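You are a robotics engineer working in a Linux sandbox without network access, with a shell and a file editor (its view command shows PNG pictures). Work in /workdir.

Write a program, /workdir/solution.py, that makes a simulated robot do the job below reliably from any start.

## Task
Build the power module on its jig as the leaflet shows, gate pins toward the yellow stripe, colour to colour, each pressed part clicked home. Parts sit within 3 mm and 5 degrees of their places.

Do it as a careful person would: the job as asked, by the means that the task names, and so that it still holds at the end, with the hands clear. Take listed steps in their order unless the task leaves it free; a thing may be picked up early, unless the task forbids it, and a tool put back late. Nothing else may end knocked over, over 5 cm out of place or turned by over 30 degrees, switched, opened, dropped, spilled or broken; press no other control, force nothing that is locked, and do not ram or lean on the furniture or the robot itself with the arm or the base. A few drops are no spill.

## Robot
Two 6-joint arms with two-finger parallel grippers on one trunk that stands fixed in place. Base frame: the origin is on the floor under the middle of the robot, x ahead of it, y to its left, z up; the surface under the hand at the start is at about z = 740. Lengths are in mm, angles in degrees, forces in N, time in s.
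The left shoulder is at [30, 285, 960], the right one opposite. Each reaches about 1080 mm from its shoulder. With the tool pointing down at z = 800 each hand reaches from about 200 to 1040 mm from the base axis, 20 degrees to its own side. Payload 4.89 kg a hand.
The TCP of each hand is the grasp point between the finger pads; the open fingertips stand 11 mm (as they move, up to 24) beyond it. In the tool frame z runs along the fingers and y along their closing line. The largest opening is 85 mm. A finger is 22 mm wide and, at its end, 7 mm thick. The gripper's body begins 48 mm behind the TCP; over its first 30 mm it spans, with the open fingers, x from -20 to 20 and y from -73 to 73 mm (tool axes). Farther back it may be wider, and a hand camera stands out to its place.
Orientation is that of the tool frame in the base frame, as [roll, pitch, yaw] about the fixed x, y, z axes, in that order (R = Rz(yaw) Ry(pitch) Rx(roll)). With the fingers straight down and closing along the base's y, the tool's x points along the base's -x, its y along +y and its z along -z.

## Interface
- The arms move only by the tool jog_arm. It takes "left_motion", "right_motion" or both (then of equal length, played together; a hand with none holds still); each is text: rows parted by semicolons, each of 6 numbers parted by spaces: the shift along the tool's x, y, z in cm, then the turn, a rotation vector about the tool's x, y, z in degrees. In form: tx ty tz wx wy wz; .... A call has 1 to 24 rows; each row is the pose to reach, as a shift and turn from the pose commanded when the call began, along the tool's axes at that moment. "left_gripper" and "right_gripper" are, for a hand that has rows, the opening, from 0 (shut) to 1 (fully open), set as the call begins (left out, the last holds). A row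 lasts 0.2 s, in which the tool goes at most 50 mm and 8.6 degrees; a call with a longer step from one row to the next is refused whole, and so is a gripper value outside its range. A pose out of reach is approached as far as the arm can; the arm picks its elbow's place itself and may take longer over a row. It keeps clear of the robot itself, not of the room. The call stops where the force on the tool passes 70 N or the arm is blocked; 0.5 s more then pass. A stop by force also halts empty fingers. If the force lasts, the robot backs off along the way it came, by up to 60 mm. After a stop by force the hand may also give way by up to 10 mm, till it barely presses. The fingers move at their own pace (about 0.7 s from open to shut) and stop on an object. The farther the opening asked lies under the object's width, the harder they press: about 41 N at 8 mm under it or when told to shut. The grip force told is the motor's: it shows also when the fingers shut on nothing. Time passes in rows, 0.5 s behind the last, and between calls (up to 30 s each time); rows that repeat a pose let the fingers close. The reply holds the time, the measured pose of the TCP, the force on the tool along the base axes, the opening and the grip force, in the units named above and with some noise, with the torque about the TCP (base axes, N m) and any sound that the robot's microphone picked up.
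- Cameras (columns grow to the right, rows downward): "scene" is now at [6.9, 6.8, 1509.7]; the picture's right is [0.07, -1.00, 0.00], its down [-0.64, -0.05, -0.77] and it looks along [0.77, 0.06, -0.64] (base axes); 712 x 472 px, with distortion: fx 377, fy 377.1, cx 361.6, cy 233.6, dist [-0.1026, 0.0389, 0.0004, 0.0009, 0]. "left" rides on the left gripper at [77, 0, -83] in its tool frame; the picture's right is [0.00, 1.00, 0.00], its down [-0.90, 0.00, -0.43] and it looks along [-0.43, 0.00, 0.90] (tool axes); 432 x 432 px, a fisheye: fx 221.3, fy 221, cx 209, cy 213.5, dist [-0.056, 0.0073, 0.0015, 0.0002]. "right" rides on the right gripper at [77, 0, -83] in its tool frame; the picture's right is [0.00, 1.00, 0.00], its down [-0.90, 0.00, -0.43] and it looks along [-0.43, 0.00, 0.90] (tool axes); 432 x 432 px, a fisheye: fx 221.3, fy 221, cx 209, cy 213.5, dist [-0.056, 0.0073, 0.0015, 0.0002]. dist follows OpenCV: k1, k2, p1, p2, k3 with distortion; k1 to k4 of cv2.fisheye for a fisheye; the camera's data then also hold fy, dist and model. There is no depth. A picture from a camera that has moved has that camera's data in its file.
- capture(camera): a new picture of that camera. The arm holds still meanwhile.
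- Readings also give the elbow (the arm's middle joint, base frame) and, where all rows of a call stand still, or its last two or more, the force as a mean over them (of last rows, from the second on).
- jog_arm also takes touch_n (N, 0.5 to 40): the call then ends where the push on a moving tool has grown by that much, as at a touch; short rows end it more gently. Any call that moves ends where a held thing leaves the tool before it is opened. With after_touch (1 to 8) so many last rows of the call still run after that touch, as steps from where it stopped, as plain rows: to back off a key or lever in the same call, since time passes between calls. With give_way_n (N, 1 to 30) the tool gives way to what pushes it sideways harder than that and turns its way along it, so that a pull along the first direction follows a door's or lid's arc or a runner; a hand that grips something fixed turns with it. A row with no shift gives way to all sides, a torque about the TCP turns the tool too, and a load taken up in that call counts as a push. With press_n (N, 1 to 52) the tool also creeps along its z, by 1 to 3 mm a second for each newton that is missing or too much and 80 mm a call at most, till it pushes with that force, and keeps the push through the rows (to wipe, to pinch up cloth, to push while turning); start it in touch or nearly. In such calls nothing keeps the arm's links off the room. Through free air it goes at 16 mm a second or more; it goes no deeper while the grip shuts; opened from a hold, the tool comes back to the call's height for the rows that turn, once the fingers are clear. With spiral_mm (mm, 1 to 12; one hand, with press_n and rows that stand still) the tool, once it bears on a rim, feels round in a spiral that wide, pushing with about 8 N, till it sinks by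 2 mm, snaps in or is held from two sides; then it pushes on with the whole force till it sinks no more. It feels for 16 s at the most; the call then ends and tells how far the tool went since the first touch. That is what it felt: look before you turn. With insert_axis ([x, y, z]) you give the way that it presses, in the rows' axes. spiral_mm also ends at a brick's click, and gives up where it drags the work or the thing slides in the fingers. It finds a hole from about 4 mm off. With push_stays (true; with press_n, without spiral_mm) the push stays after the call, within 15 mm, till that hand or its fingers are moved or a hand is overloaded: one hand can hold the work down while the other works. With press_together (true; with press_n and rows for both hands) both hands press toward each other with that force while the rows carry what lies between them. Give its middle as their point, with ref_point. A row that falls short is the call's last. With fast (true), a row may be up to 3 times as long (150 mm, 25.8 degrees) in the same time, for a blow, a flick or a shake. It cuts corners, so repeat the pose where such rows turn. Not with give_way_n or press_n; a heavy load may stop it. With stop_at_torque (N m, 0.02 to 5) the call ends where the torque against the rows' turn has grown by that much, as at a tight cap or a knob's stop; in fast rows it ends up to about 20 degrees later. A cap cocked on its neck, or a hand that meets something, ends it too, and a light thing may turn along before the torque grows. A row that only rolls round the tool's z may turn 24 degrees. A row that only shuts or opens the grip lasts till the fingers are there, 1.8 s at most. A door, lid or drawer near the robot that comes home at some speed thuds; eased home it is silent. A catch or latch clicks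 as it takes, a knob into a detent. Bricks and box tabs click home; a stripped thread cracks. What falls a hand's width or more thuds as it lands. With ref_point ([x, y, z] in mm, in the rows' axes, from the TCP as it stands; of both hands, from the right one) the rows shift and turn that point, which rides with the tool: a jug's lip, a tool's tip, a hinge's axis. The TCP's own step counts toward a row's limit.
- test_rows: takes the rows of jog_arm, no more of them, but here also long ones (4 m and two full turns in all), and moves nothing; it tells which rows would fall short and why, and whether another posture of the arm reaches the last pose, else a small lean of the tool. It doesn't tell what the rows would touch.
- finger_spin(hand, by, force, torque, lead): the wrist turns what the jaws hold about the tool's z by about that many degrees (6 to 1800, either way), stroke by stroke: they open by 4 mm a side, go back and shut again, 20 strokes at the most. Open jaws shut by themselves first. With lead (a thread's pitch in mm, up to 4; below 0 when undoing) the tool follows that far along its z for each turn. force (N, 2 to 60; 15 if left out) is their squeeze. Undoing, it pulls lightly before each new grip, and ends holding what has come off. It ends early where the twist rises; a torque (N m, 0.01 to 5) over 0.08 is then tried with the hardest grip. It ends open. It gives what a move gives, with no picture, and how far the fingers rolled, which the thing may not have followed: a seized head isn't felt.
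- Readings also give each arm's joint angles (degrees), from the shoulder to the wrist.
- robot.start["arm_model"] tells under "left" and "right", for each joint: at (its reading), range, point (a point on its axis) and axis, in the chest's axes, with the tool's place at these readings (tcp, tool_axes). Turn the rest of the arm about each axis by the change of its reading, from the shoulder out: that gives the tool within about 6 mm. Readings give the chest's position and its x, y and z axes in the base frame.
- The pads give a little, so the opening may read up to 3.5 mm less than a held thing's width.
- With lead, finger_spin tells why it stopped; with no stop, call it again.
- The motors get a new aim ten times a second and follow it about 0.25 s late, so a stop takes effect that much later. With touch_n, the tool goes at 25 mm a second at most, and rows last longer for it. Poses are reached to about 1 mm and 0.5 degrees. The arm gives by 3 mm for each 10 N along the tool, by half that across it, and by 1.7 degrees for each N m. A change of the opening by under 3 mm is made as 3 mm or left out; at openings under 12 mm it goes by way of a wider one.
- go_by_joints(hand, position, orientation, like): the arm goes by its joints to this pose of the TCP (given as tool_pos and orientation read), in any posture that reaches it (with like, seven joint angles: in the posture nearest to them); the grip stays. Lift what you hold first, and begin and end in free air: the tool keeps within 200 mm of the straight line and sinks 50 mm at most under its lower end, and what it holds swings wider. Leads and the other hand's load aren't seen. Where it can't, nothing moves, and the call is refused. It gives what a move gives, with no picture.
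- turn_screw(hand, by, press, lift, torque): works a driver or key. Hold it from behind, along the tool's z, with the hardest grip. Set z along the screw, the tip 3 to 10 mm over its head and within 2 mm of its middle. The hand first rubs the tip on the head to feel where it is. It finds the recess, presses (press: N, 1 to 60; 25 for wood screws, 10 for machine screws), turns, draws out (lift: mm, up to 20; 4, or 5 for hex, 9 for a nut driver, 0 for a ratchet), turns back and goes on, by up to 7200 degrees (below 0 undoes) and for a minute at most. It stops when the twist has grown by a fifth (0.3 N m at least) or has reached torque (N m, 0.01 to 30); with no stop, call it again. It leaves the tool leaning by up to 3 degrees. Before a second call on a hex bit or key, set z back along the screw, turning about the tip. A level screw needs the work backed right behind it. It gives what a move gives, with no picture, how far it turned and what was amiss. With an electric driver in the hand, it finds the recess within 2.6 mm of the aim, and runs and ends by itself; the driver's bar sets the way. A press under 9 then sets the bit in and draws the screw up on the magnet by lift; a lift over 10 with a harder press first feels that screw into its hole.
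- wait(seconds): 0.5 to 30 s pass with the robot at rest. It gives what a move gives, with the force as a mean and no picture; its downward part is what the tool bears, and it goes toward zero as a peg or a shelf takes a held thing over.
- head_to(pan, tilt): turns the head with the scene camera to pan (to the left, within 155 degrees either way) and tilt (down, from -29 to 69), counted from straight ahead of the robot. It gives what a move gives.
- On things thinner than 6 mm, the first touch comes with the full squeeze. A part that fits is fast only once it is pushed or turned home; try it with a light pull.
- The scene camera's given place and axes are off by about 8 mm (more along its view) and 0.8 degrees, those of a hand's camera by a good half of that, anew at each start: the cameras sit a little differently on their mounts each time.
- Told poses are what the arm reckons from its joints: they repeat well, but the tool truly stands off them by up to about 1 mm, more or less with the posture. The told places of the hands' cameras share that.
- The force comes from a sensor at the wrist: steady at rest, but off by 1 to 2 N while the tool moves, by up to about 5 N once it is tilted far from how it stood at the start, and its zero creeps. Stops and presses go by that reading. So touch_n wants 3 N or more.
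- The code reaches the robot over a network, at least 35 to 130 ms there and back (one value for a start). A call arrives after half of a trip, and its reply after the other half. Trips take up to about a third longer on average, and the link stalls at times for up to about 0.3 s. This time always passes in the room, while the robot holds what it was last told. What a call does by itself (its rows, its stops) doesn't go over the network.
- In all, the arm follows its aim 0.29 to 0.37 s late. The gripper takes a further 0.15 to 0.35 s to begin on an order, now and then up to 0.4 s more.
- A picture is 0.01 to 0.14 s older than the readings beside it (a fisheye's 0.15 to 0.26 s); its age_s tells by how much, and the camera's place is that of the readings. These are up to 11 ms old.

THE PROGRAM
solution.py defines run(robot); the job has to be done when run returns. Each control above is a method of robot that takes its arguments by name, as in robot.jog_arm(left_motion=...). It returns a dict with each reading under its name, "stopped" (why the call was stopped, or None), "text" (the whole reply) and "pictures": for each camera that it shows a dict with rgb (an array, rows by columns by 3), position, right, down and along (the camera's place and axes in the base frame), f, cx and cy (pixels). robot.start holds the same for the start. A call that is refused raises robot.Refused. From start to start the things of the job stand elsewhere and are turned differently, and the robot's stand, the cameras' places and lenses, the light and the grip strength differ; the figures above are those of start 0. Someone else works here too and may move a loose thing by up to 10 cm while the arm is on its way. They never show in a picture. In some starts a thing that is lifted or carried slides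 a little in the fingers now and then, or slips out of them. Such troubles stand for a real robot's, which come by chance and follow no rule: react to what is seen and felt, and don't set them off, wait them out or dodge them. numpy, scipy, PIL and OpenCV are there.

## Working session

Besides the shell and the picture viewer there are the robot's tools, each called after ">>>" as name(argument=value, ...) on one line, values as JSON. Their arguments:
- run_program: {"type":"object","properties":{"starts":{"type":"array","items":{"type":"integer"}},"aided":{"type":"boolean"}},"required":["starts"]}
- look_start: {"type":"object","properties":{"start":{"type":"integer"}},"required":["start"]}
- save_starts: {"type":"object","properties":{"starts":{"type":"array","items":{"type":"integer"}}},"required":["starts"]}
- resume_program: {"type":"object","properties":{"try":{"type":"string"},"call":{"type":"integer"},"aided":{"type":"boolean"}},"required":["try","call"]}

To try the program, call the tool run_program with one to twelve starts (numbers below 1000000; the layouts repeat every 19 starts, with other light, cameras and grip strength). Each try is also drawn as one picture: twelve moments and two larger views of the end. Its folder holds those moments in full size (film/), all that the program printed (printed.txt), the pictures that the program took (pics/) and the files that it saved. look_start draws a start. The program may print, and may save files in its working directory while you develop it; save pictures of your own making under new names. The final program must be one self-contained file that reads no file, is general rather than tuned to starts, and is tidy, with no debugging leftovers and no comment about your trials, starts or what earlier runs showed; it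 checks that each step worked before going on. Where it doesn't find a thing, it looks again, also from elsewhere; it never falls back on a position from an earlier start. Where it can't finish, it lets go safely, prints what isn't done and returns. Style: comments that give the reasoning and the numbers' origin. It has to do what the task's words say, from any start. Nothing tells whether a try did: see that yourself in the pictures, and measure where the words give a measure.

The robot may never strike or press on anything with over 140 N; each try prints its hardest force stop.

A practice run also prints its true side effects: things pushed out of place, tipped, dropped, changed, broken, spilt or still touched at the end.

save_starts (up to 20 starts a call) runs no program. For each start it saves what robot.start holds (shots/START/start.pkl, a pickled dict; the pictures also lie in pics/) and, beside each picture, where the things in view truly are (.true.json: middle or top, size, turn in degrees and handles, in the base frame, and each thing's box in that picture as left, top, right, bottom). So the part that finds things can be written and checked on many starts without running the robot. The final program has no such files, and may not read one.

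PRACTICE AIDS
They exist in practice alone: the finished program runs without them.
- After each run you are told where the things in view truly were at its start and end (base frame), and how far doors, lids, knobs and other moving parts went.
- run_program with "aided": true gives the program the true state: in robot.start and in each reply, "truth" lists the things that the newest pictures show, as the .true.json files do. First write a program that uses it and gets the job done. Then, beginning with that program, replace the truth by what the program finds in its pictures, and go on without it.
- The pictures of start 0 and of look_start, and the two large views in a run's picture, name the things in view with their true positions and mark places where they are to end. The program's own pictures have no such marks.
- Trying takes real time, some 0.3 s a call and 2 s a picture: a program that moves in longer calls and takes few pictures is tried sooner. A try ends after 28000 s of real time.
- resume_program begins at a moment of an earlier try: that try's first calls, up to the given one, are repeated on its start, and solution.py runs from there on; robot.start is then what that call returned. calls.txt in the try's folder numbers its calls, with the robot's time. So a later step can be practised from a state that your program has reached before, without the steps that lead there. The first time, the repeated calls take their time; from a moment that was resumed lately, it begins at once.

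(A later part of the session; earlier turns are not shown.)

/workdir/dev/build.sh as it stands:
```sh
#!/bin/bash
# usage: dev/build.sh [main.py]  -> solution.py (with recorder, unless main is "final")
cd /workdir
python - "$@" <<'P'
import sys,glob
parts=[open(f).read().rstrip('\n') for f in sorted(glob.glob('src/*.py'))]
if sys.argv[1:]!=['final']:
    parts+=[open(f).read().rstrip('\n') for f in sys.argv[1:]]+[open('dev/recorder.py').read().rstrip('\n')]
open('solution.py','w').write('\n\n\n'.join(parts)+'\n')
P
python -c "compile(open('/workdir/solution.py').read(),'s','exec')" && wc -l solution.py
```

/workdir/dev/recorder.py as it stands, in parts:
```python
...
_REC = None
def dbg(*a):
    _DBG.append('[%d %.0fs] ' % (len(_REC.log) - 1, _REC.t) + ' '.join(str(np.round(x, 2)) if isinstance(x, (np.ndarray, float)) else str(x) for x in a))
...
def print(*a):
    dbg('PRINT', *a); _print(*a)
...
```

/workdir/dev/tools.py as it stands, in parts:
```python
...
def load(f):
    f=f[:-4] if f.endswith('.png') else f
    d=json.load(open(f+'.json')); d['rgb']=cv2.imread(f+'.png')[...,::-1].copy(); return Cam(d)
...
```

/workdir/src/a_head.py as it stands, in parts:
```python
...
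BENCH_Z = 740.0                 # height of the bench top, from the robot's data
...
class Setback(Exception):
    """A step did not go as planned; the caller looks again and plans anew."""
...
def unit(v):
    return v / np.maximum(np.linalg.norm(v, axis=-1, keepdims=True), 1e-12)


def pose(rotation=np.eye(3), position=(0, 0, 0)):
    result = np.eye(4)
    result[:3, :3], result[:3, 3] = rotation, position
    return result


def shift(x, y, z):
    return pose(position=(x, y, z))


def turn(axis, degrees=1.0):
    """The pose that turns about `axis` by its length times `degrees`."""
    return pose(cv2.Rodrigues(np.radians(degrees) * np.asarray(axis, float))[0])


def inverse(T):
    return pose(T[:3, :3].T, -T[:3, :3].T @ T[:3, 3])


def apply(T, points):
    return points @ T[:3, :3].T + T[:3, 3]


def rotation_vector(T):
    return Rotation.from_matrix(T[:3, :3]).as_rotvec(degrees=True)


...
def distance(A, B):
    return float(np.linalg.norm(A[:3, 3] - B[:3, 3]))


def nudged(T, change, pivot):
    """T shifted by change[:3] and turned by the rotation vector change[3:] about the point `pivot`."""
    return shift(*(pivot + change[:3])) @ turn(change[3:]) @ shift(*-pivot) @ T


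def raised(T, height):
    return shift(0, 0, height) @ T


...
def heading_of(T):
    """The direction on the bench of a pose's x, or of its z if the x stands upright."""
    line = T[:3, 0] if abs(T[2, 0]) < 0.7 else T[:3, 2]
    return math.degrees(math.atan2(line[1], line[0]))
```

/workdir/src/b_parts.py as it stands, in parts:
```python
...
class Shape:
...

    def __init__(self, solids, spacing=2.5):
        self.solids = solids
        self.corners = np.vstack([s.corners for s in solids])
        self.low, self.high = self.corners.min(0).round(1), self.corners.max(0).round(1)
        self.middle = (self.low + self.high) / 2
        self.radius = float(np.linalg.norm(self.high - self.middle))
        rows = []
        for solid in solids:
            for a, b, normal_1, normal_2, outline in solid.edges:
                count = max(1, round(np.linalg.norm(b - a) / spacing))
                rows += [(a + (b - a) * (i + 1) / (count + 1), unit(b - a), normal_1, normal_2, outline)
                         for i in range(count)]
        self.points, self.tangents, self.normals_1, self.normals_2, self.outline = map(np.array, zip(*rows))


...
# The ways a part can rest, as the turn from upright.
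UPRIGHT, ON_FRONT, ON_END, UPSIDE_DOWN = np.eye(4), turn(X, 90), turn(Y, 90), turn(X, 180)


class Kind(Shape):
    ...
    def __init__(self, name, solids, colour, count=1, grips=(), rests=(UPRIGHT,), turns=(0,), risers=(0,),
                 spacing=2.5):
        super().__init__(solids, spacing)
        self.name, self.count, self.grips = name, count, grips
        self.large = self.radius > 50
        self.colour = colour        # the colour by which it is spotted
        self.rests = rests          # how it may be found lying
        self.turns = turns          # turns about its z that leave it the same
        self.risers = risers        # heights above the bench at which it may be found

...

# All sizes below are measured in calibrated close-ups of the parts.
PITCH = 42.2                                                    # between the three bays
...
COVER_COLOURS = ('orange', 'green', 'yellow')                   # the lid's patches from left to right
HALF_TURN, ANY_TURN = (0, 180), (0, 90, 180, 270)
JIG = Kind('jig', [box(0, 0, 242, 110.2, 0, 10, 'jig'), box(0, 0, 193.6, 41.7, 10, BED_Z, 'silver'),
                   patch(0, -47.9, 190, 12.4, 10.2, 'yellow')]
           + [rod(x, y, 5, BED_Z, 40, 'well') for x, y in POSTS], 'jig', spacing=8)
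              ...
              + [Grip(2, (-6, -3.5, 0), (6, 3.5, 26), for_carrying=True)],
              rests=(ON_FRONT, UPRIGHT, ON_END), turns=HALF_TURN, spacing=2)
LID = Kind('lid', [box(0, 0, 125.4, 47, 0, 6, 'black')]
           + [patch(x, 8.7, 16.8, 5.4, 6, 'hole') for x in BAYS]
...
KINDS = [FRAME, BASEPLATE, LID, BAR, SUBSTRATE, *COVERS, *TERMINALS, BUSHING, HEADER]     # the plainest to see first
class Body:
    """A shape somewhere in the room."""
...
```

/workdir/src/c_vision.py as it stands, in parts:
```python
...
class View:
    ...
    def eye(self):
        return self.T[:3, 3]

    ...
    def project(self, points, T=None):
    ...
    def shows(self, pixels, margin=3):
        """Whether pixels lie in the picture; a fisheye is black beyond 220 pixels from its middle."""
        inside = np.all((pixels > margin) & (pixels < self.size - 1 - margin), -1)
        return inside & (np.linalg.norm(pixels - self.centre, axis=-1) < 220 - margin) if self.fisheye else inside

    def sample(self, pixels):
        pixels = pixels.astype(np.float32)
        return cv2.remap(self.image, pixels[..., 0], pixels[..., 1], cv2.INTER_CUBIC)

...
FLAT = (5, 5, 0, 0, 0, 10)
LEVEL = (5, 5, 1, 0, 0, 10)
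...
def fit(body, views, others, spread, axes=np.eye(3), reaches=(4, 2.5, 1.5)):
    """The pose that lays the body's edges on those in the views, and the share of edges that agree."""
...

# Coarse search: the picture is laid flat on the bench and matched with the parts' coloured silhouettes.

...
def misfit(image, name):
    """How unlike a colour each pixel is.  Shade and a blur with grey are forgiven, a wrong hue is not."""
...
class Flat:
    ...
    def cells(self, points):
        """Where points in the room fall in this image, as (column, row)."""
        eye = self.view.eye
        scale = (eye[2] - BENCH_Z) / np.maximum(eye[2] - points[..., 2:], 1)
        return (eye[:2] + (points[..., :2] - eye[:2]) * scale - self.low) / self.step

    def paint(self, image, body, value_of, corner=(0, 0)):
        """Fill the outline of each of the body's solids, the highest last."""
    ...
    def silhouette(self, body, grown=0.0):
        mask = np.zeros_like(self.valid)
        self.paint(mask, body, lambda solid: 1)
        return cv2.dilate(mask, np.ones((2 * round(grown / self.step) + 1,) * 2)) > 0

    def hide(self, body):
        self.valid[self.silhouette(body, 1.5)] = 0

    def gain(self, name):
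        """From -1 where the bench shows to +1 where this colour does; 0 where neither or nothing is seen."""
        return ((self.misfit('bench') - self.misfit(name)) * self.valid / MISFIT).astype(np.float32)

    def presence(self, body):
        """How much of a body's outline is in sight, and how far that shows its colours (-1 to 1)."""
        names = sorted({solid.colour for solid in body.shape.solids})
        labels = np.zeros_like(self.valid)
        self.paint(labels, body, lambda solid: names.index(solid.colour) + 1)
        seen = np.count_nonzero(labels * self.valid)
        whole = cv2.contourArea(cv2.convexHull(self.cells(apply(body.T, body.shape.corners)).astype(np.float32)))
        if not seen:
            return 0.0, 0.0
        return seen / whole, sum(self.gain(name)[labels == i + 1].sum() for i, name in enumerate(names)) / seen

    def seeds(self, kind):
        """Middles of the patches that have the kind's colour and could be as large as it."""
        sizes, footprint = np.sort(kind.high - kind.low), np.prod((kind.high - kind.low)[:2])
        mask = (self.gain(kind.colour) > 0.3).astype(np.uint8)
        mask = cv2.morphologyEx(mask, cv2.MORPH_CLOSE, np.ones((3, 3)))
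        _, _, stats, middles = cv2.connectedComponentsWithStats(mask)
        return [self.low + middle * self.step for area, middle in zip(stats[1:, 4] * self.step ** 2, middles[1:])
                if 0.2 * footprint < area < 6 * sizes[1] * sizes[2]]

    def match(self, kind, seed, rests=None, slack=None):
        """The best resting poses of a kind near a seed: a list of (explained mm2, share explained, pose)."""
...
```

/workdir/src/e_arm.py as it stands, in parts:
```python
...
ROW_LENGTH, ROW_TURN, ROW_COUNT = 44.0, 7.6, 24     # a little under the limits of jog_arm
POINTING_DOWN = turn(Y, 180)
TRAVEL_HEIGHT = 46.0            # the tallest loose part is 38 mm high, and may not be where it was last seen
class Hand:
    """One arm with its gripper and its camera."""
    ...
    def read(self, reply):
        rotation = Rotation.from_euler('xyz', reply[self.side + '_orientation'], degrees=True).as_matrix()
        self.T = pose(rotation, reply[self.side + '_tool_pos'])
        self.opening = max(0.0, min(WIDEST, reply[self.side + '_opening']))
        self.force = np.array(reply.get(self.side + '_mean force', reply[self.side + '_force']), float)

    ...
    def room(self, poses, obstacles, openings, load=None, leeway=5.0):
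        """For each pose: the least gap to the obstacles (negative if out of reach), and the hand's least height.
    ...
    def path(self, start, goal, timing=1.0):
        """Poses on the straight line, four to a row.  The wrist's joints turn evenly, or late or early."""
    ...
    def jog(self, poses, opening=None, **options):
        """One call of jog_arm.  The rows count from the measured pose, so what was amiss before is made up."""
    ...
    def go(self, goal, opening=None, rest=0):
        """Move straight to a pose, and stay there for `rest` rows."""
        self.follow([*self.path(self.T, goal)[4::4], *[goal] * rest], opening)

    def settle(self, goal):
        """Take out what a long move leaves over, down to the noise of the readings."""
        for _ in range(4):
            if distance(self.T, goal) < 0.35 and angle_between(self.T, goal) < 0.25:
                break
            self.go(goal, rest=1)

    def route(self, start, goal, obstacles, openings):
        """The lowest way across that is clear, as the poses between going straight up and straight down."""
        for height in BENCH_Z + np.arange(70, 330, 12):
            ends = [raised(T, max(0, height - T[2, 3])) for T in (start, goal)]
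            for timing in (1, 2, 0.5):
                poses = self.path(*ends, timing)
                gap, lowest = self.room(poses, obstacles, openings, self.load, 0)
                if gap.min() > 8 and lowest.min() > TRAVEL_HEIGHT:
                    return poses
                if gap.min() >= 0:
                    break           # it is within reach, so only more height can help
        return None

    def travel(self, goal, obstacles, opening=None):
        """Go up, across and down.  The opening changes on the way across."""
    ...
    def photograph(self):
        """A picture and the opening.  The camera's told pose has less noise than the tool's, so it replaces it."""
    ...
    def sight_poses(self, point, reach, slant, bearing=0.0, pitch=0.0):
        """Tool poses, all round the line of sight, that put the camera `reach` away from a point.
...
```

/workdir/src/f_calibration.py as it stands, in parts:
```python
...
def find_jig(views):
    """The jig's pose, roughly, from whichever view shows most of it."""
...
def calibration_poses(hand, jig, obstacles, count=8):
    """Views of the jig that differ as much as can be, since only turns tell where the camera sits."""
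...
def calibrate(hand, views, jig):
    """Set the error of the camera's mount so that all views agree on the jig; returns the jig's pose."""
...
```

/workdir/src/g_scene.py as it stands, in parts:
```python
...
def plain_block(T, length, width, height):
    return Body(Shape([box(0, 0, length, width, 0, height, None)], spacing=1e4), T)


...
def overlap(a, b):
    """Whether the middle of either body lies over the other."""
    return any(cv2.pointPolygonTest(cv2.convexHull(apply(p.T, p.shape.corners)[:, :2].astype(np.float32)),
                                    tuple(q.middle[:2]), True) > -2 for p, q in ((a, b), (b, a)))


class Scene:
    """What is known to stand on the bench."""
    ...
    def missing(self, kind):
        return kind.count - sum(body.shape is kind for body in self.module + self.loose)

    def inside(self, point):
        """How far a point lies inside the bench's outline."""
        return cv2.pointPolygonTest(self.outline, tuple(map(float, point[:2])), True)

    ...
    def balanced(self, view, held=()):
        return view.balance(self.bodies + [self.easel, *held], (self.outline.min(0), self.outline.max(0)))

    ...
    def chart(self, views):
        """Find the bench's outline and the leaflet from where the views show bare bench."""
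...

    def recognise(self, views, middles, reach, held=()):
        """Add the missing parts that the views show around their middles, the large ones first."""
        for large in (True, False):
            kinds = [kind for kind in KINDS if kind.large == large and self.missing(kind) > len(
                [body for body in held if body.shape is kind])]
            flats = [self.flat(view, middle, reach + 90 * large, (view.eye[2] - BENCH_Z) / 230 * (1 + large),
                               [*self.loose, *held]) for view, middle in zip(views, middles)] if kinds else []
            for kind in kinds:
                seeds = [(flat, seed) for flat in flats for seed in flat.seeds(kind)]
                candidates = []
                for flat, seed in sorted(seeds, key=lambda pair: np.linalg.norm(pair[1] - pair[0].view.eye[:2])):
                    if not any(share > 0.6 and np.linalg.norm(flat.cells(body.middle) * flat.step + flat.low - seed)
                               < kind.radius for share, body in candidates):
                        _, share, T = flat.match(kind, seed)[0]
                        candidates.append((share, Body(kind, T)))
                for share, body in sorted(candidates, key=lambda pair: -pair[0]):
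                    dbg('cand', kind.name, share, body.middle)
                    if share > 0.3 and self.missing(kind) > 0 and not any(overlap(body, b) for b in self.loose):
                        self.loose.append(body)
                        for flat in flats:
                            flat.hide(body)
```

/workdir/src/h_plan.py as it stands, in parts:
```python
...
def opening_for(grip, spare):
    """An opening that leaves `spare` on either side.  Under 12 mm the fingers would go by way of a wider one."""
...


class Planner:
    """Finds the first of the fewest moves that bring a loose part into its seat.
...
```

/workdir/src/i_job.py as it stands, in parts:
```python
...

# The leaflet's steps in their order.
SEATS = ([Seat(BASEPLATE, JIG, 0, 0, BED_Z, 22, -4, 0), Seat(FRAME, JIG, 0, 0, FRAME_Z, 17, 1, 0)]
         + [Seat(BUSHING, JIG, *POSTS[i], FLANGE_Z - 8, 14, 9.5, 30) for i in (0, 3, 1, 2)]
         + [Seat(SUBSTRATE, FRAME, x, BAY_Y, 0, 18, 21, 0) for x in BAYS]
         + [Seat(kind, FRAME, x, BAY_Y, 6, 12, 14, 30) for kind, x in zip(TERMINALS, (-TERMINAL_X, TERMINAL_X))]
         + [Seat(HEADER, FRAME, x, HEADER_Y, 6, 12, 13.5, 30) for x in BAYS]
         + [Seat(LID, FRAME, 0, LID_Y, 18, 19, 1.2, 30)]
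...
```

```bash
cd /workdir; python - <<'E'
s=open('src/e_arm.py').read()
s=s.replace('''    def route(self''','''    def feel(self, goal, touch=4.0):
        """Move slowly to a pose; tells whether something was touched on the way."""
        count = min(ROW_COUNT - 1, math.ceil(distance(self.T, goal) / 5))
        poses = self.path(self.T, goal)
        steps = [pose(poses[round(share * (len(poses) - 1))][:3, :3], self.T[:3, 3] + share * (goal - self.T)[:3, 3])
                 for share in np.arange(1, count + 1) / count]
        return bool(self.jog(steps + [goal], touch_n=touch)['stopped'])

    def grip(self, opening):
        self.jog([self.T], opening)

    def route(self''')
open('src/e_arm.py','w').write(s)

s=open('src/b_parts.py').read()
s=s.replace("""                 spacing=2.5):
        super().__init__(solids, spacing)""","""                 spacing=2.5, shades=()):
        super().__init__(solids, spacing)""")
s=s.replace("        self.risers = risers ","        self.shades = shades        # (normal, dark points, light points) that tell its top from its bottom\n        self.risers = risers ")
s=s.replace('''# All sizes below are measured''','''def cap_shades(width, depth, height, seam):
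    """A cap is hollow below, and has a dark seam round it near its top."""
    shades = [(-Z, [(x, 0, 0) for x in np.linspace(-5, 5, 9)], [(x, depth / 2 - 1.5, 0) for x in np.linspace(-5, 5, 9)])]
    for normal, along, half, span in ((Y, X, depth / 2, width / 2), (X, Y, width / 2, depth / 2)):
        for side in (-1, 1):
            line = side * half * normal + np.outer(np.linspace(2 - span, span - 2, 15), along)
            shades.append((side * normal, line + seam * Z, np.vstack([line + (seam + d) * Z for d in (-1.4, 1.4)])))
    return shades


# All sizes below are measured''')
s=s.replace("""               rests=(ON_FRONT, UPRIGHT, ON_END), turns=HALF_TURN, spacing=2)
          for colour in COVER_COLOURS]""","""               rests=ANY_REST, turns=HALF_TURN, spacing=2, shades=cap_shades(22, 11, 19, 16.3))
          for colour in COVER_COLOURS]""")
s=s.replace("turn(X, 180)\n","turn(X, 180)\nANY_REST = (ON_FRONT, UPRIGHT, ON_END, UPSIDE_DOWN)\n")
open('src/b_parts.py','w').write(s)

s=open('src/c_vision.py').read()
s=s.replace('''# Coarse search:''','''def shading(body, view):
    """Evidence from the faint marks that face the camera: from -1 for each that is absent to 1 for each that shows."""
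    evidence = 0.0
    for normal, dark, light in body.shape.shades:
        dark, light = apply(body.T, np.array(dark, float)), apply(body.T, np.array(light, float))
        facing = (body.T[:3, :3] @ normal) @ unit(view.eye - dark.mean(0))
        if facing > 0.4:
            dark, light = (view.sample(view.project(points)[None]).mean() for points in (dark, light))
            evidence += facing * np.clip((1 - dark / light) / 0.03 - 1, -1, 1)
    return evidence


# Coarse search:''')
open('src/c_vision.py','w').write(s)

s=open('src/g_scene.py').read()
a=s.index("    def recognise(")
s=s[:a]+'''    def recognise(self, views, middles, reach):
        """Add the missing parts that the views show around their middles, the large ones first."""
        for large in (True, False):
            kinds = [kind for kind in KINDS if kind.large == large and self.missing(kind) > 0]
            flats = [self.flat(view, middle, reach + 90 * large, (view.eye[2] - BENCH_Z) / 230 * (1 + large), self.loose)
                     for view, middle in zip(views, middles)] if kinds else []
            for kind in kinds:
                seeds = [(flat, seed) for flat in flats for seed in flat.seeds(kind)]
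                candidates = []
                for flat, seed in sorted(seeds, key=lambda pair: np.linalg.norm(pair[1] - pair[0].view.eye[:2])):
                    if not any(rivals[0][1] > 0.55 and np.linalg.norm(
                            flat.cells(apply(rivals[0][2], kind.middle)) * flat.step + flat.low - seed) < kind.radius
                               for rivals, _ in candidates):
                        candidates.append((flat.match(kind, seed), flat.view))
                for rivals, view in sorted(candidates, key=lambda pair: -pair[0][0][1]):
                    body = Body(kind, rivals[0][2])
                    if rivals[0][1] > 0.4 and self.missing(kind) > 0 and not any(overlap(body, b) for b in self.loose):
                        self.loose.append(self.closest_fit(kind, rivals, view))
                        for flat in flats:
                            flat.hide(self.loose[-1])

    def closest_fit(self, kind, rivals, view):
        """Of the poses that fill the part's outline about equally, the one whose edges and marks fit best."""
        def judged(area, T):
            body = Body(kind, T)
            body.T, quality = fit(body, [view], self.bodies, FLAT)
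            dbg('  rival', kind.name, area / rivals[0][0], quality, shading(body, view), body.middle, heading_of(body.T), body.T[2, :3])
            return 2 * area / rivals[0][0] + quality + 0.25 * shading(body, view), body

        return max((judged(area, T) for area, _, T in rivals[:4] if area > 0.8 * rivals[0][0]), key=lambda r: r[0])[1]

    def update(self, view, middle, reach):
        """Take in a view: parts near its middle are found anew, parts that are gone are dropped, the rest is noted."""
        step = (view.eye[2] - BENCH_Z) / 230
        flat = self.flat(view, middle, reach + 40, step)
        for body in list(self.loose):
            in_sight, likeness = flat.presence(body)
            near = np.linalg.norm(body.middle[:2] - middle[:2]) < (25 if body.shape.large else 60)
            if in_sight > 0.6 and (near or likeness < 0.2):
                self.loose.remove(body)
        self.recognise([view], [middle], reach)
        self.strays = [stray for stray in self.strays
                       if flat.presence(stray, ())[0] < 0.5 and not any(overlap(stray, body) for body in self.loose)]
        for body in self.loose:
            flat.hide(body)
        odd = cv2.morphologyEx((flat.misfit('bench') > 3.5).astype(np.uint8) * flat.valid, cv2.MORPH_OPEN,
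                               np.ones((round(6 / step),) * 2))
        for contour in cv2.findContours(odd, cv2.RETR_EXTERNAL, cv2.CHAIN_APPROX_SIMPLE)[0]:
            (x, y), (length, width), angle = cv2.minAreaRect((contour * step + flat.low).astype(np.float32))
            if length * width > 60 and self.inside((x, y)) > 12:
                dbg('stray', x, y, length, width)
                self.strays.append(plain_block(shift(x, y, BENCH_Z) @ turn(Z, angle), length + 2, width + 2, 38))

'''
open('src/g_scene.py','w').write(s)
s=open('src/c_vision.py').read()
a=s.index("    def presence("); b=s.index("    def seeds(")
s=s[:a]+'''    def in_sight(self, body):
        """The share of a body's outline that this view shows."""
        whole = cv2.contourArea(cv2.convexHull(self.cells(apply(body.T, body.shape.corners)).astype(np.float32)))
        return np.count_nonzero(self.silhouette(body) * self.valid) / whole

    def likeness(self, body):
        """How far the body's outline is filled with its colours (1) rather than with bare bench (-1)."""
        names = sorted({solid.colour for solid in body.shape.solids})
        labels = np.zeros_like(self.valid)
        self.paint(labels, body, lambda solid: names.index(solid.colour) + 1)
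        return sum(self.gain(name)[labels == i + 1].sum() for i, name in enumerate(names)) \\
            / max(1, np.count_nonzero(labels * self.valid))

'''+s[b:]
open('src/c_vision.py','w').write(s)
s=open('src/g_scene.py').read()
s=s.replace("""            in_sight, likeness = flat.presence(body)
""","").replace("if in_sight > 0.6 and (near or likeness < 0.2):","if flat.in_sight(body) > 0.55 and (near or flat.likeness(body) < 0.2):").replace("flat.presence(stray, ())[0] < 0.5","flat.in_sight(stray) < 0.5")
open('src/g_scene.py','w').write(s)
E
cat >> src/i_job.py <<'E'

class Builder:
    def __init__(self, robot):
        self.hands = [Hand(robot, 'left'), Hand(robot, 'right')]
        self.scene = Scene()

    # Looking

    def park(self, hand):
        rest = shift(520, hand.sign * 620, 960) @ POINTING_DOWN
        if distance(hand.T, rest) > 20:
            hand.travel(rest, self.scene.obstacles())

    def use(self, hand):
        """Only one arm is over the bench at a time."""
        for other in self.hands:
            if other is not hand:
                self.park(other)

    def look(self, hand):
        view = hand.view(*hand.photograph())
        return self.scene.balanced(view, [Body(hand.load.shape, hand.T @ hand.load.T)] if hand.load else [])

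    def hover(self, hand, point, reach, opening=20.0, bound_for=None):
        """Bring a camera over a point, as steeply as the arm can, and turned to suit the pose that comes next."""
        self.use(hand)
        obstacles = self.scene.obstacles()
        for slant in range(0, 49, 8):
            poses = hand.sight_poses(np.r_[point[:2], BENCH_Z], reach + slant, slant)
            gap, lowest = hand.room(poses, obstacles, (opening,))
            poses = poses[(gap > 10) & (lowest > TRAVEL_HEIGHT + 2)]
            if len(poses) > 3:
                effort = hand.effort(poses) + (0 if bound_for is None else 1.5 * hand.effort(poses, bound_for))
                return hand.travel(poses[np.argmin(effort)], obstacles, opening)
        raise Setback('the %s hand cannot look at %s' % (hand.side, np.round(point[:2])))

    def sweep(self, stagger=0):
        """Pictures of the whole strip of bench that the arms can reach.  Each shows some 180 mm around."""
        shots = []
        for hand, columns in zip(self.hands, ((50, 300, 550), (-450, -200))):
            for x, y in [(735, y) for y in columns] + [(955, y) for y in columns[::-1]]:
                self.hover(hand, (x, y + stagger), 285)
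                shots.append((hand, hand.photograph()))
        return shots

    def get_bearings(self):
        """Find the jig, calibrate both cameras on it, and chart the bench with all parts."""
        scene, shots = self.scene, self.sweep()
        scene.module = [Body(JIG, find_jig([scene.balanced(hand.view(*shot)) for hand, shot in shots]))]
        for hand in self.hands[::-1]:
            self.use(hand)
            views = []
            for goal in calibration_poses(hand, scene.module[0].T, scene.obstacles()):
                hand.travel(goal, scene.obstacles())
                views.append(self.look(hand))
            scene.module[0].T = calibrate(hand, views, scene.module[0].T)
        views = [scene.balanced(hand.view(*shot)) for hand, shot in shots]
        scene.chart(views)
        scene.recognise(views, [view.eye for view in views], 200)

    # Moving a part

    def base_of(self, seat):
        return next(body for body in self.scene.module if body.shape is seat.base)

    def plan(self, part, seat):
        return Planner(self.scene, self.hands, part, seat, self.base_of(seat).T @ seat.offset).plan()

    def inspect(self, part, move):
        """Look at a part from close above; returns it as it is found there, and the view."""
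        kind = part.shape
        self.hover(move.hand, part.middle, 190 if kind.large else 162, move.opening, part.T @ move.grasp)
        view = self.look(move.hand)
        self.scene.update(view, part.middle, 75)
        found = [body for body in self.scene.loose if body.shape is kind and
                 np.linalg.norm(body.middle - part.middle) < 30]
        if not found:
            raise Setback('the %s is no longer where it was' % kind.name)
        return min(found, key=lambda body: np.linalg.norm(body.middle - part.middle)), view

    def above(self, hand, goal, opening):
        """The pose straight over `goal` at which the hand and its load are at the height for travelling."""
        lowest = hand.room(goal[None], self.scene.obstacles(), (opening,), hand.load, -90)[1][0]
        return raised(goal, max(0, TRAVEL_HEIGHT + 2 - lowest))

    def pick(self, part, move, top_view):
        hand, scene, kind = move.hand, self.scene, part.shape
        hand.travel(self.above(hand, part.T @ move.grasp, move.grip.width), scene.obstacles(), move.opening)
        view = self.look(hand)
        views = [top_view, view] if (view.eye[2] - BENCH_Z) > 0.5 * np.linalg.norm(view.eye - part.middle) else [top_view]
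        T, quality = fit(part, views, scene.bodies, LEVEL if len(views) > 1 else FLAT)
        dbg('hover fit', len(views), quality, Body(kind, T).middle, 'moved', Body(kind, T).middle - part.middle, heading_of(T) - heading_of(part.T))
        part.T = T
        goal = part.T @ move.grasp
        hand.feel(raised(goal, 12))
        touched = hand.feel(goal)
        dbg('at grasp', touched, (inverse(goal) @ hand.T)[:3, 3], rotation_vector(inverse(goal) @ hand.T))
        if distance(hand.T, goal) > 3:
            raise Setback('a finger met something on its way to the %s' % kind.name)
        hand.grip(0)
        view = self.look(hand)
        T, quality = fit(part, [view], scene.bodies, FLAT)
        dbg('gripped', hand.opening, 'force', hand.force, quality, 'shift in tool', (inverse(hand.T) @ T)[:3, 3] - inverse(move.grasp)[:3, 3],
            rotation_vector(inverse(hand.T) @ T @ move.grasp))
        if not move.grip.width - 4.5 < hand.opening < move.grip.width + 1.5:
            hand.grip(move.opening)
            raise Setback('the fingers did not close on the %s as they should' % kind.name)
        hand.load = Body(kind, inverse(hand.T) @ (T if len(views) > 1 else part.T))
        if len(views) == 1:
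            hand.load.T = centred(hand.load.T, move)
        scene.loose.remove(part)
        if part.T[2, 3] > BENCH_Z + 8 and kind.large:
            scene.props.append(plain_block(raised(part.T, BENCH_Z - part.T[2, 3]), *(kind.high - kind.low)[:2], 12))

    def set_down(self, move):
        hand, scene = move.hand, self.scene
        goal = move.target @ inverse(hand.load.T)
        hand.travel(self.above(hand, goal, hand.opening), scene.obstacles())
        hand.feel(raised(goal, 8))
        touched = hand.feel(raised(goal, -3), 3)
        dbg('set down', touched, hand.T[2, 3] - goal[2, 3], hand.force)
        hand.grip(opening_for(move.grip, 3))
        scene.loose.append(Body(hand.load.shape, move.target))
        hand.load = None
        return scene.loose[-1]

    def fit_part(self, seat):
        for _ in range(8):
            try:
                parts = [body for body in self.scene.loose if body.shape is seat.kind]
                part, move = next((part, move) for part in sorted(parts, key=lambda body: -body.T[2, 2].round())
                                  for move in [self.plan(part, seat)] if move)
                hand = None
                while hand is not move.hand:
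                    hand = move.hand
                    part, view = self.inspect(part, move)
                    move = self.plan(part, seat)
                self.pick(part, move, view)
                if move.final:
                    return self.insert(move, seat)
                self.set_down(move)
            except Setback as setback:
                print(setback)
        raise Setback('gave up')


def centred(T, move):
    """A held part's pose in the tool's frame, once the pads have drawn it to their middle and squared it."""
    line = apply(pose(T[:3, :3]), move.grip.line)
    line *= np.sign(line[1])
    middle = apply(T, move.grip.middle)
    return nudged(T, np.r_[0, -middle[1], 0, np.degrees(np.cross(line, Y))], middle)
E
cat > dev/m2.py <<'E'
def extra(r): return [l for l in r['text'].split('\n') if not l.startswith(('time','left_','right_','chest','head pan','left joints','right joints'))]
def insert(self, move, seat):
    hand, scene, kind = move.hand, self.scene, seat.kind
    base = self.base_of(seat)
    over = raised(move.target, seat.entry + 6) @ inverse(hand.load.T)
    hand.travel(over, scene.obstacles())
    dbg('over err', (inverse(over) @ hand.T)[:3, 3], rotation_vector(inverse(over) @ hand.T))
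    hand.settle(over)
    dbg('settled', (inverse(over) @ hand.T)[:3, 3], rotation_vector(inverse(over) @ hand.T))
    view = self.look(hand)
    held = Body(kind, hand.T @ hand.load.T)
    B, q1 = fit(base, [view], scene.bodies + [held], LEVEL)
    T, q2 = fit(held, [view], scene.bodies, (3, 3, 0, 0, 0, 3 * kind.large), hand.T[:3, :3])
    dbg('base', q1, B[:3, 3] - base.T[:3, 3], heading_of(B) - heading_of(base.T), 'load', q2, (inverse(hand.T) @ T)[:3, 3] - hand.load.T[:3, 3], heading_of(T) - heading_of(held.T))
    if kind.large: hand.load.T = inverse(hand.T) @ T
    else: hand.load.T = centred(hand.load.T, move)
    target = B @ inverse(base.T) @ move.target
    goal = target @ inverse(hand.load.T)
    def st(tag, r=None):
        P = inverse(target) @ hand.T @ hand.load.T
        dbg('  ', tag, P[:3, 3], rotation_vector(P), 'F', hand.force, 'o', hand.opening, extra(r) if r else '')
    hand.go(raised(goal, seat.entry + 3), rest=1); st('aim')
    hand.settle(raised(goal, seat.entry + 3)); st('aim2')
    touched = hand.feel(raised(goal, -8)); st('feel %s' % touched)
    self.look(hand)
    h = hand.T[2, 3] - goal[2, 3]
    if h > seat.entry - 2.5 or (not seat.press and h > 2):
        st('spiral', hand.jog([hand.T] * 3, press_n=10, spiral_mm=3))
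    for f in ((12, 25, 40) if seat.press else (6,)):
        st('press %d' % f, hand.jog([hand.T] * 8, press_n=f))
    self.look(hand)
    hand.grip(opening_for(move.grip, 2.5)); st('open')
    placed = Body(kind, target); hand.load = None
    scene.module.append(placed)
    hand.go(raised(hand.T, 30), rest=1)
    v1 = self.look(hand)
    self.hover(hand, placed.middle, 165 + 30 * kind.large)
    v2 = self.look(hand)
    B, q1 = fit(base, [v1, v2], scene.bodies, LEVEL)
    placed.T = B @ inverse(base.T) @ move.target
    T, q2 = fit(placed, [v1, v2], scene.bodies, (3, 3, 5, 0, 0, 3))
    P = inverse(placed.T) @ T
    dbg('RESULT', kind.name, q1, q2, P[:3, 3], rotation_vector(P))
    placed.T = move.target @ P if kind.large else move.target
Builder.insert = insert
def snapshot(b, n):
    sc = b.scene; ref = lambda x: (KINDS.index(x.shape) if x.shape in KINDS else -1, x.T) if isinstance(x.shape, Kind) else (tuple(x.shape.high), x.T)
    _pk.dump(dict(n=n, call=len(_REC.log) - 1, hands=[(h.mounts, h.mount_error) for h in b.hands], outline=sc.outline,
        **{k: [ref(x) for x in getattr(sc, k)] for k in ('module', 'loose', 'props', 'strays')}, easel=ref(sc.easel)), open('snap%d.pkl' % n, 'wb'))
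def run(robot):
    b = Builder(robot); b.get_bearings()
    print('missing', [k.name for k in KINDS if b.scene.missing(k)])
    for n, seat in enumerate(SEATS[:LAST]):
        snapshot(b, n); dbg('=====', n, seat.kind.name)
        b.fit_part(seat)
    snapshot(b, LAST)
    for h in b.hands: b.park(h)
LAST = 6
E
dev/build.sh dev/m2.py
```

```text
1565 solution.py
```

>>> run_program(starts=[1,4])

```text
start 1: the program ran to its end; ended at 490 s after 296 calls; force stops 0; side effects: none; picture: runs/010_start1/film.png
truly, at the start (base frame, mm): module baseplate middle [917.0, 311.0, 754.0], turned -88.0 degrees; case frame middle [750.0, 203.0, 749.0], turned 17.0 degrees; die substrate middle [727.0, 382.0, 758.0], turned -105.0 degrees; die substrate middle [659.0, 38.0, 758.0], turned -171.0 degrees; die substrate middle [806.0, 343.0, 758.0], turned 29.0 degrees; corner bushing middle [960.0, 107.0, 747.0], turned 72.0 degrees; corner bushing middle [733.0, -104.0, 747.0], turned 78.0 degrees; corner bushing middle [707.0, 102.0, 747.0], turned -56.0 degrees; gate pin header middle [868.0, -224.0, 743.0], turned 13.0 degrees; gate pin header middle [689.0, -251.0, 743.0], turned 149.0 degrees; gate pin header middle [685.0, -144.0, 743.0], turned 42.0 degrees; red supply terminal middle [635.0, -101.0, 759.0], turned -104.0 degrees; blue supply terminal middle [858.0, -180.0, 759.0], turned -115.0 degrees; module lid middle [871.0, -328.0, 755.0], turned -91.0 degrees; orange lug cover middle [758.0, -153.0, 745.0], turned 6.0 degrees; green lug cover middle [897.0, -148.0, 745.0], turned 14.0 degrees
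truly, at the end (base frame, mm): module baseplate middle [820.0, 0.0, 760.0], turned 90.0 degrees; case frame middle [820.0, 0.0, 770.0], turned -90.0 degrees; die substrate middle [727.0, 382.0, 758.0], turned -105.0 degrees; die substrate middle [659.0, 38.0, 758.0], turned -171.0 degrees; die substrate middle [806.0, 343.0, 758.0], turned 29.0 degrees; corner bushing middle [731.0, 223.0, 747.0], turned 137.0 degrees; corner bushing middle [805.0, 88.0, 772.0], turned 19.0 degrees; corner bushing middle [837.0, 87.0, 773.0], turned -16.0 degrees; corner bushing middle [805.0, -88.0, 773.0], turned -129.0 degrees; gate pin header middle [868.0, -224.0, 743.0], turned 13.0 degrees; gate pin header middle [689.0, -251.0, 743.0], turned 149.0 degrees; gate pin header middle [685.0, -144.0, 743.0], turned 42.0 degrees; red supply terminal middle [635.0, -101.0, 759.0], turned -104.0 degrees; blue supply terminal middle [858.0, -180.0, 759.0], turned -115.0 degrees; module lid middle [871.0, -328.0, 755.0], turned -91.0 degrees; orange lug cover middle [758.0, -153.0, 745.0], turned 6.0 degrees
missing []
the left arm stopped on its way: stopped in row 4 (left hand): the held thing left the tool; the commanded pose is now the measured one
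CRASH Traceback (most recent call last):
  File "solution.py", line 1561, in run
    try: _inner(_REC)
         ~~~~~~^^^^^^
  File "solution.py", line 1527, in run
    b.fit_part(seat)
    ~~~~~~~~~~^^^^^^
  File "solution.py", line 1449, in fit_part
    part, move = next((part, move) for part in sorted(parts, key=lambda body: -body.T[2, 2].round())
                 ~~~~^^^^^^^^^^^^^^^^^^^^^^^^^^^^^^^^^^^^^^^^^^^^^^^^^^^^^^^^^^^^^^^^^^^^^^^^^^^^^^^
                      for move in [self.plan(part, seat)] if move)
                      ^^^^^^^^^^^^^^^^^^^^^^^^^^^^^^^^^^^^^^^^^^^^
StopIteration

start 4: the program ran to its end; ended at 355 s after 212 calls; force stops 0; side effects: none; picture: runs/010_start4/film.png
truly, at the start (base frame, mm): module baseplate middle [903.0, 242.0, 754.0], turned -96.0 degrees; case frame middle [776.0, 243.0, 749.0], turned -64.0 degrees; die substrate middle [654.0, 203.0, 758.0], turned 173.0 degrees; die substrate middle [739.0, 417.0, 758.0], turned 170.0 degrees; die substrate middle [682.0, -105.0, 758.0], turned -44.0 degrees; corner bushing middle [757.0, -134.0, 747.0], turned -12.0 degrees; corner bushing middle [656.0, 80.0, 747.0], turned 61.0 degrees; corner bushing middle [889.0, 11.0, 747.0], turned 62.0 degrees; corner bushing middle [873.0, 119.0, 747.0], turned 84.0 degrees; gate pin header middle [770.0, -261.0, 743.0], turned 85.0 degrees; gate pin header middle [658.0, -470.0, 743.0], turned 27.0 degrees; gate pin header middle [744.0, -92.0, 743.0], turned 168.0 degrees; red supply terminal middle [842.0, -247.0, 759.0], turned -116.0 degrees; blue supply terminal middle [762.0, -301.0, 759.0], turned -76.0 degrees; module lid middle [937.0, -335.0, 755.0], turned -66.0 degrees; orange lug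 cover middle [931.0, -475.0, 745.0], turned 97.0 degrees
truly, at the end (base frame, mm): module baseplate middle [820.0, -50.0, 760.0], turned 90.0 degrees; case frame middle [821.0, -51.0, 770.0], turned -90.0 degrees; die substrate middle [654.0, 203.0, 758.0], turned 173.0 degrees; die substrate middle [739.0, 417.0, 758.0], turned 170.0 degrees; die substrate middle [682.0, -105.0, 758.0], turned -44.0 degrees; corner bushing middle [699.0, -15.0, 747.0], turned -59.0 degrees; corner bushing middle [656.0, 80.0, 747.0], turned 61.0 degrees; corner bushing middle [759.0, 200.0, 747.0], turned 144.0 degrees; corner bushing middle [760.0, 128.0, 747.0], turned 141.0 degrees; gate pin header middle [770.0, -261.0, 743.0], turned 85.0 degrees; gate pin header middle [658.0, -470.0, 743.0], turned 27.0 degrees; gate pin header middle [744.0, -92.0, 743.0], turned 168.0 degrees; red supply terminal middle [842.0, -247.0, 759.0], turned -116.0 degrees; blue supply terminal middle [762.0, -301.0, 759.0], turned -76.0 degrees; module lid middle [937.0, -335.0, 755.0], turned -66.0 degrees; orange lug cover middle [931.0, -475.0, 745.0], turned 97.0 degrees
missing []
a finger met something on its way to the bushing
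a finger met something on its way to the bushing
a finger met something on its way to the bushing
a finger met something on its way to the bushing
a finger met something on its way to the bushing
CRASH Traceback (most recent call last):
  File "solution.py", line 1561, in run
    try: _inner(_REC)
         ~~~~~~^^^^^^
  File "solution.py", line 1527, in run
    b.fit_part(seat)
    ~~~~~~~~~~^^^^^^
  File "solution.py", line 1462, in fit_part
    raise Setback('gave up')
<run_path>.Setback: gave up
```

```bash
cd /workdir; ls; wc -l src/*.py dev/*.py; cat dev/build.sh
```

```text
dev
pics
runs
shots
solution.py
src
start0
    85 src/a_head.py
   202 src/b_parts.py
   362 src/c_vision.py
    53 src/d_room.py
   202 src/e_arm.py
    62 src/f_calibration.py
   141 src/g_scene.py
   192 src/h_plan.py
   164 src/i_job.py
    50 dev/arm0.py
    25 dev/ba.py
    60 dev/base.py
    28 dev/ex1.py
    28 dev/ex2.py
    23 dev/ex3.py
    25 dev/ex4.py
    24 dev/kin.py
    27 dev/lib.py
    35 dev/m1.py
    58 dev/m2.py
    16 dev/meas.py
    33 dev/recorder.py
    18 dev/replay.py
    13 dev/sv.py
    16 dev/tools.py
  1942 total
#!/bin/bash
# usage: dev/build.sh [main.py]  -> solution.py (with recorder, unless main is "final")
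cd /workdir
python - "$@" <<'P'
import sys,glob
parts=[open(f).read().rstrip('\n') for f in sorted(glob.glob('src/*.py'))]
if sys.argv[1:]!=['final']:
    parts+=[open(f).read().rstrip('\n') for f in sys.argv[1:]]+[open('dev/recorder.py').read().rstrip('\n')]
open('solution.py','w').write('\n\n\n'.join(parts)+'\n')
P
python -c "compile(open('/workdir/solution.py').read(),'s','exec')" && wc -l solution.py
```

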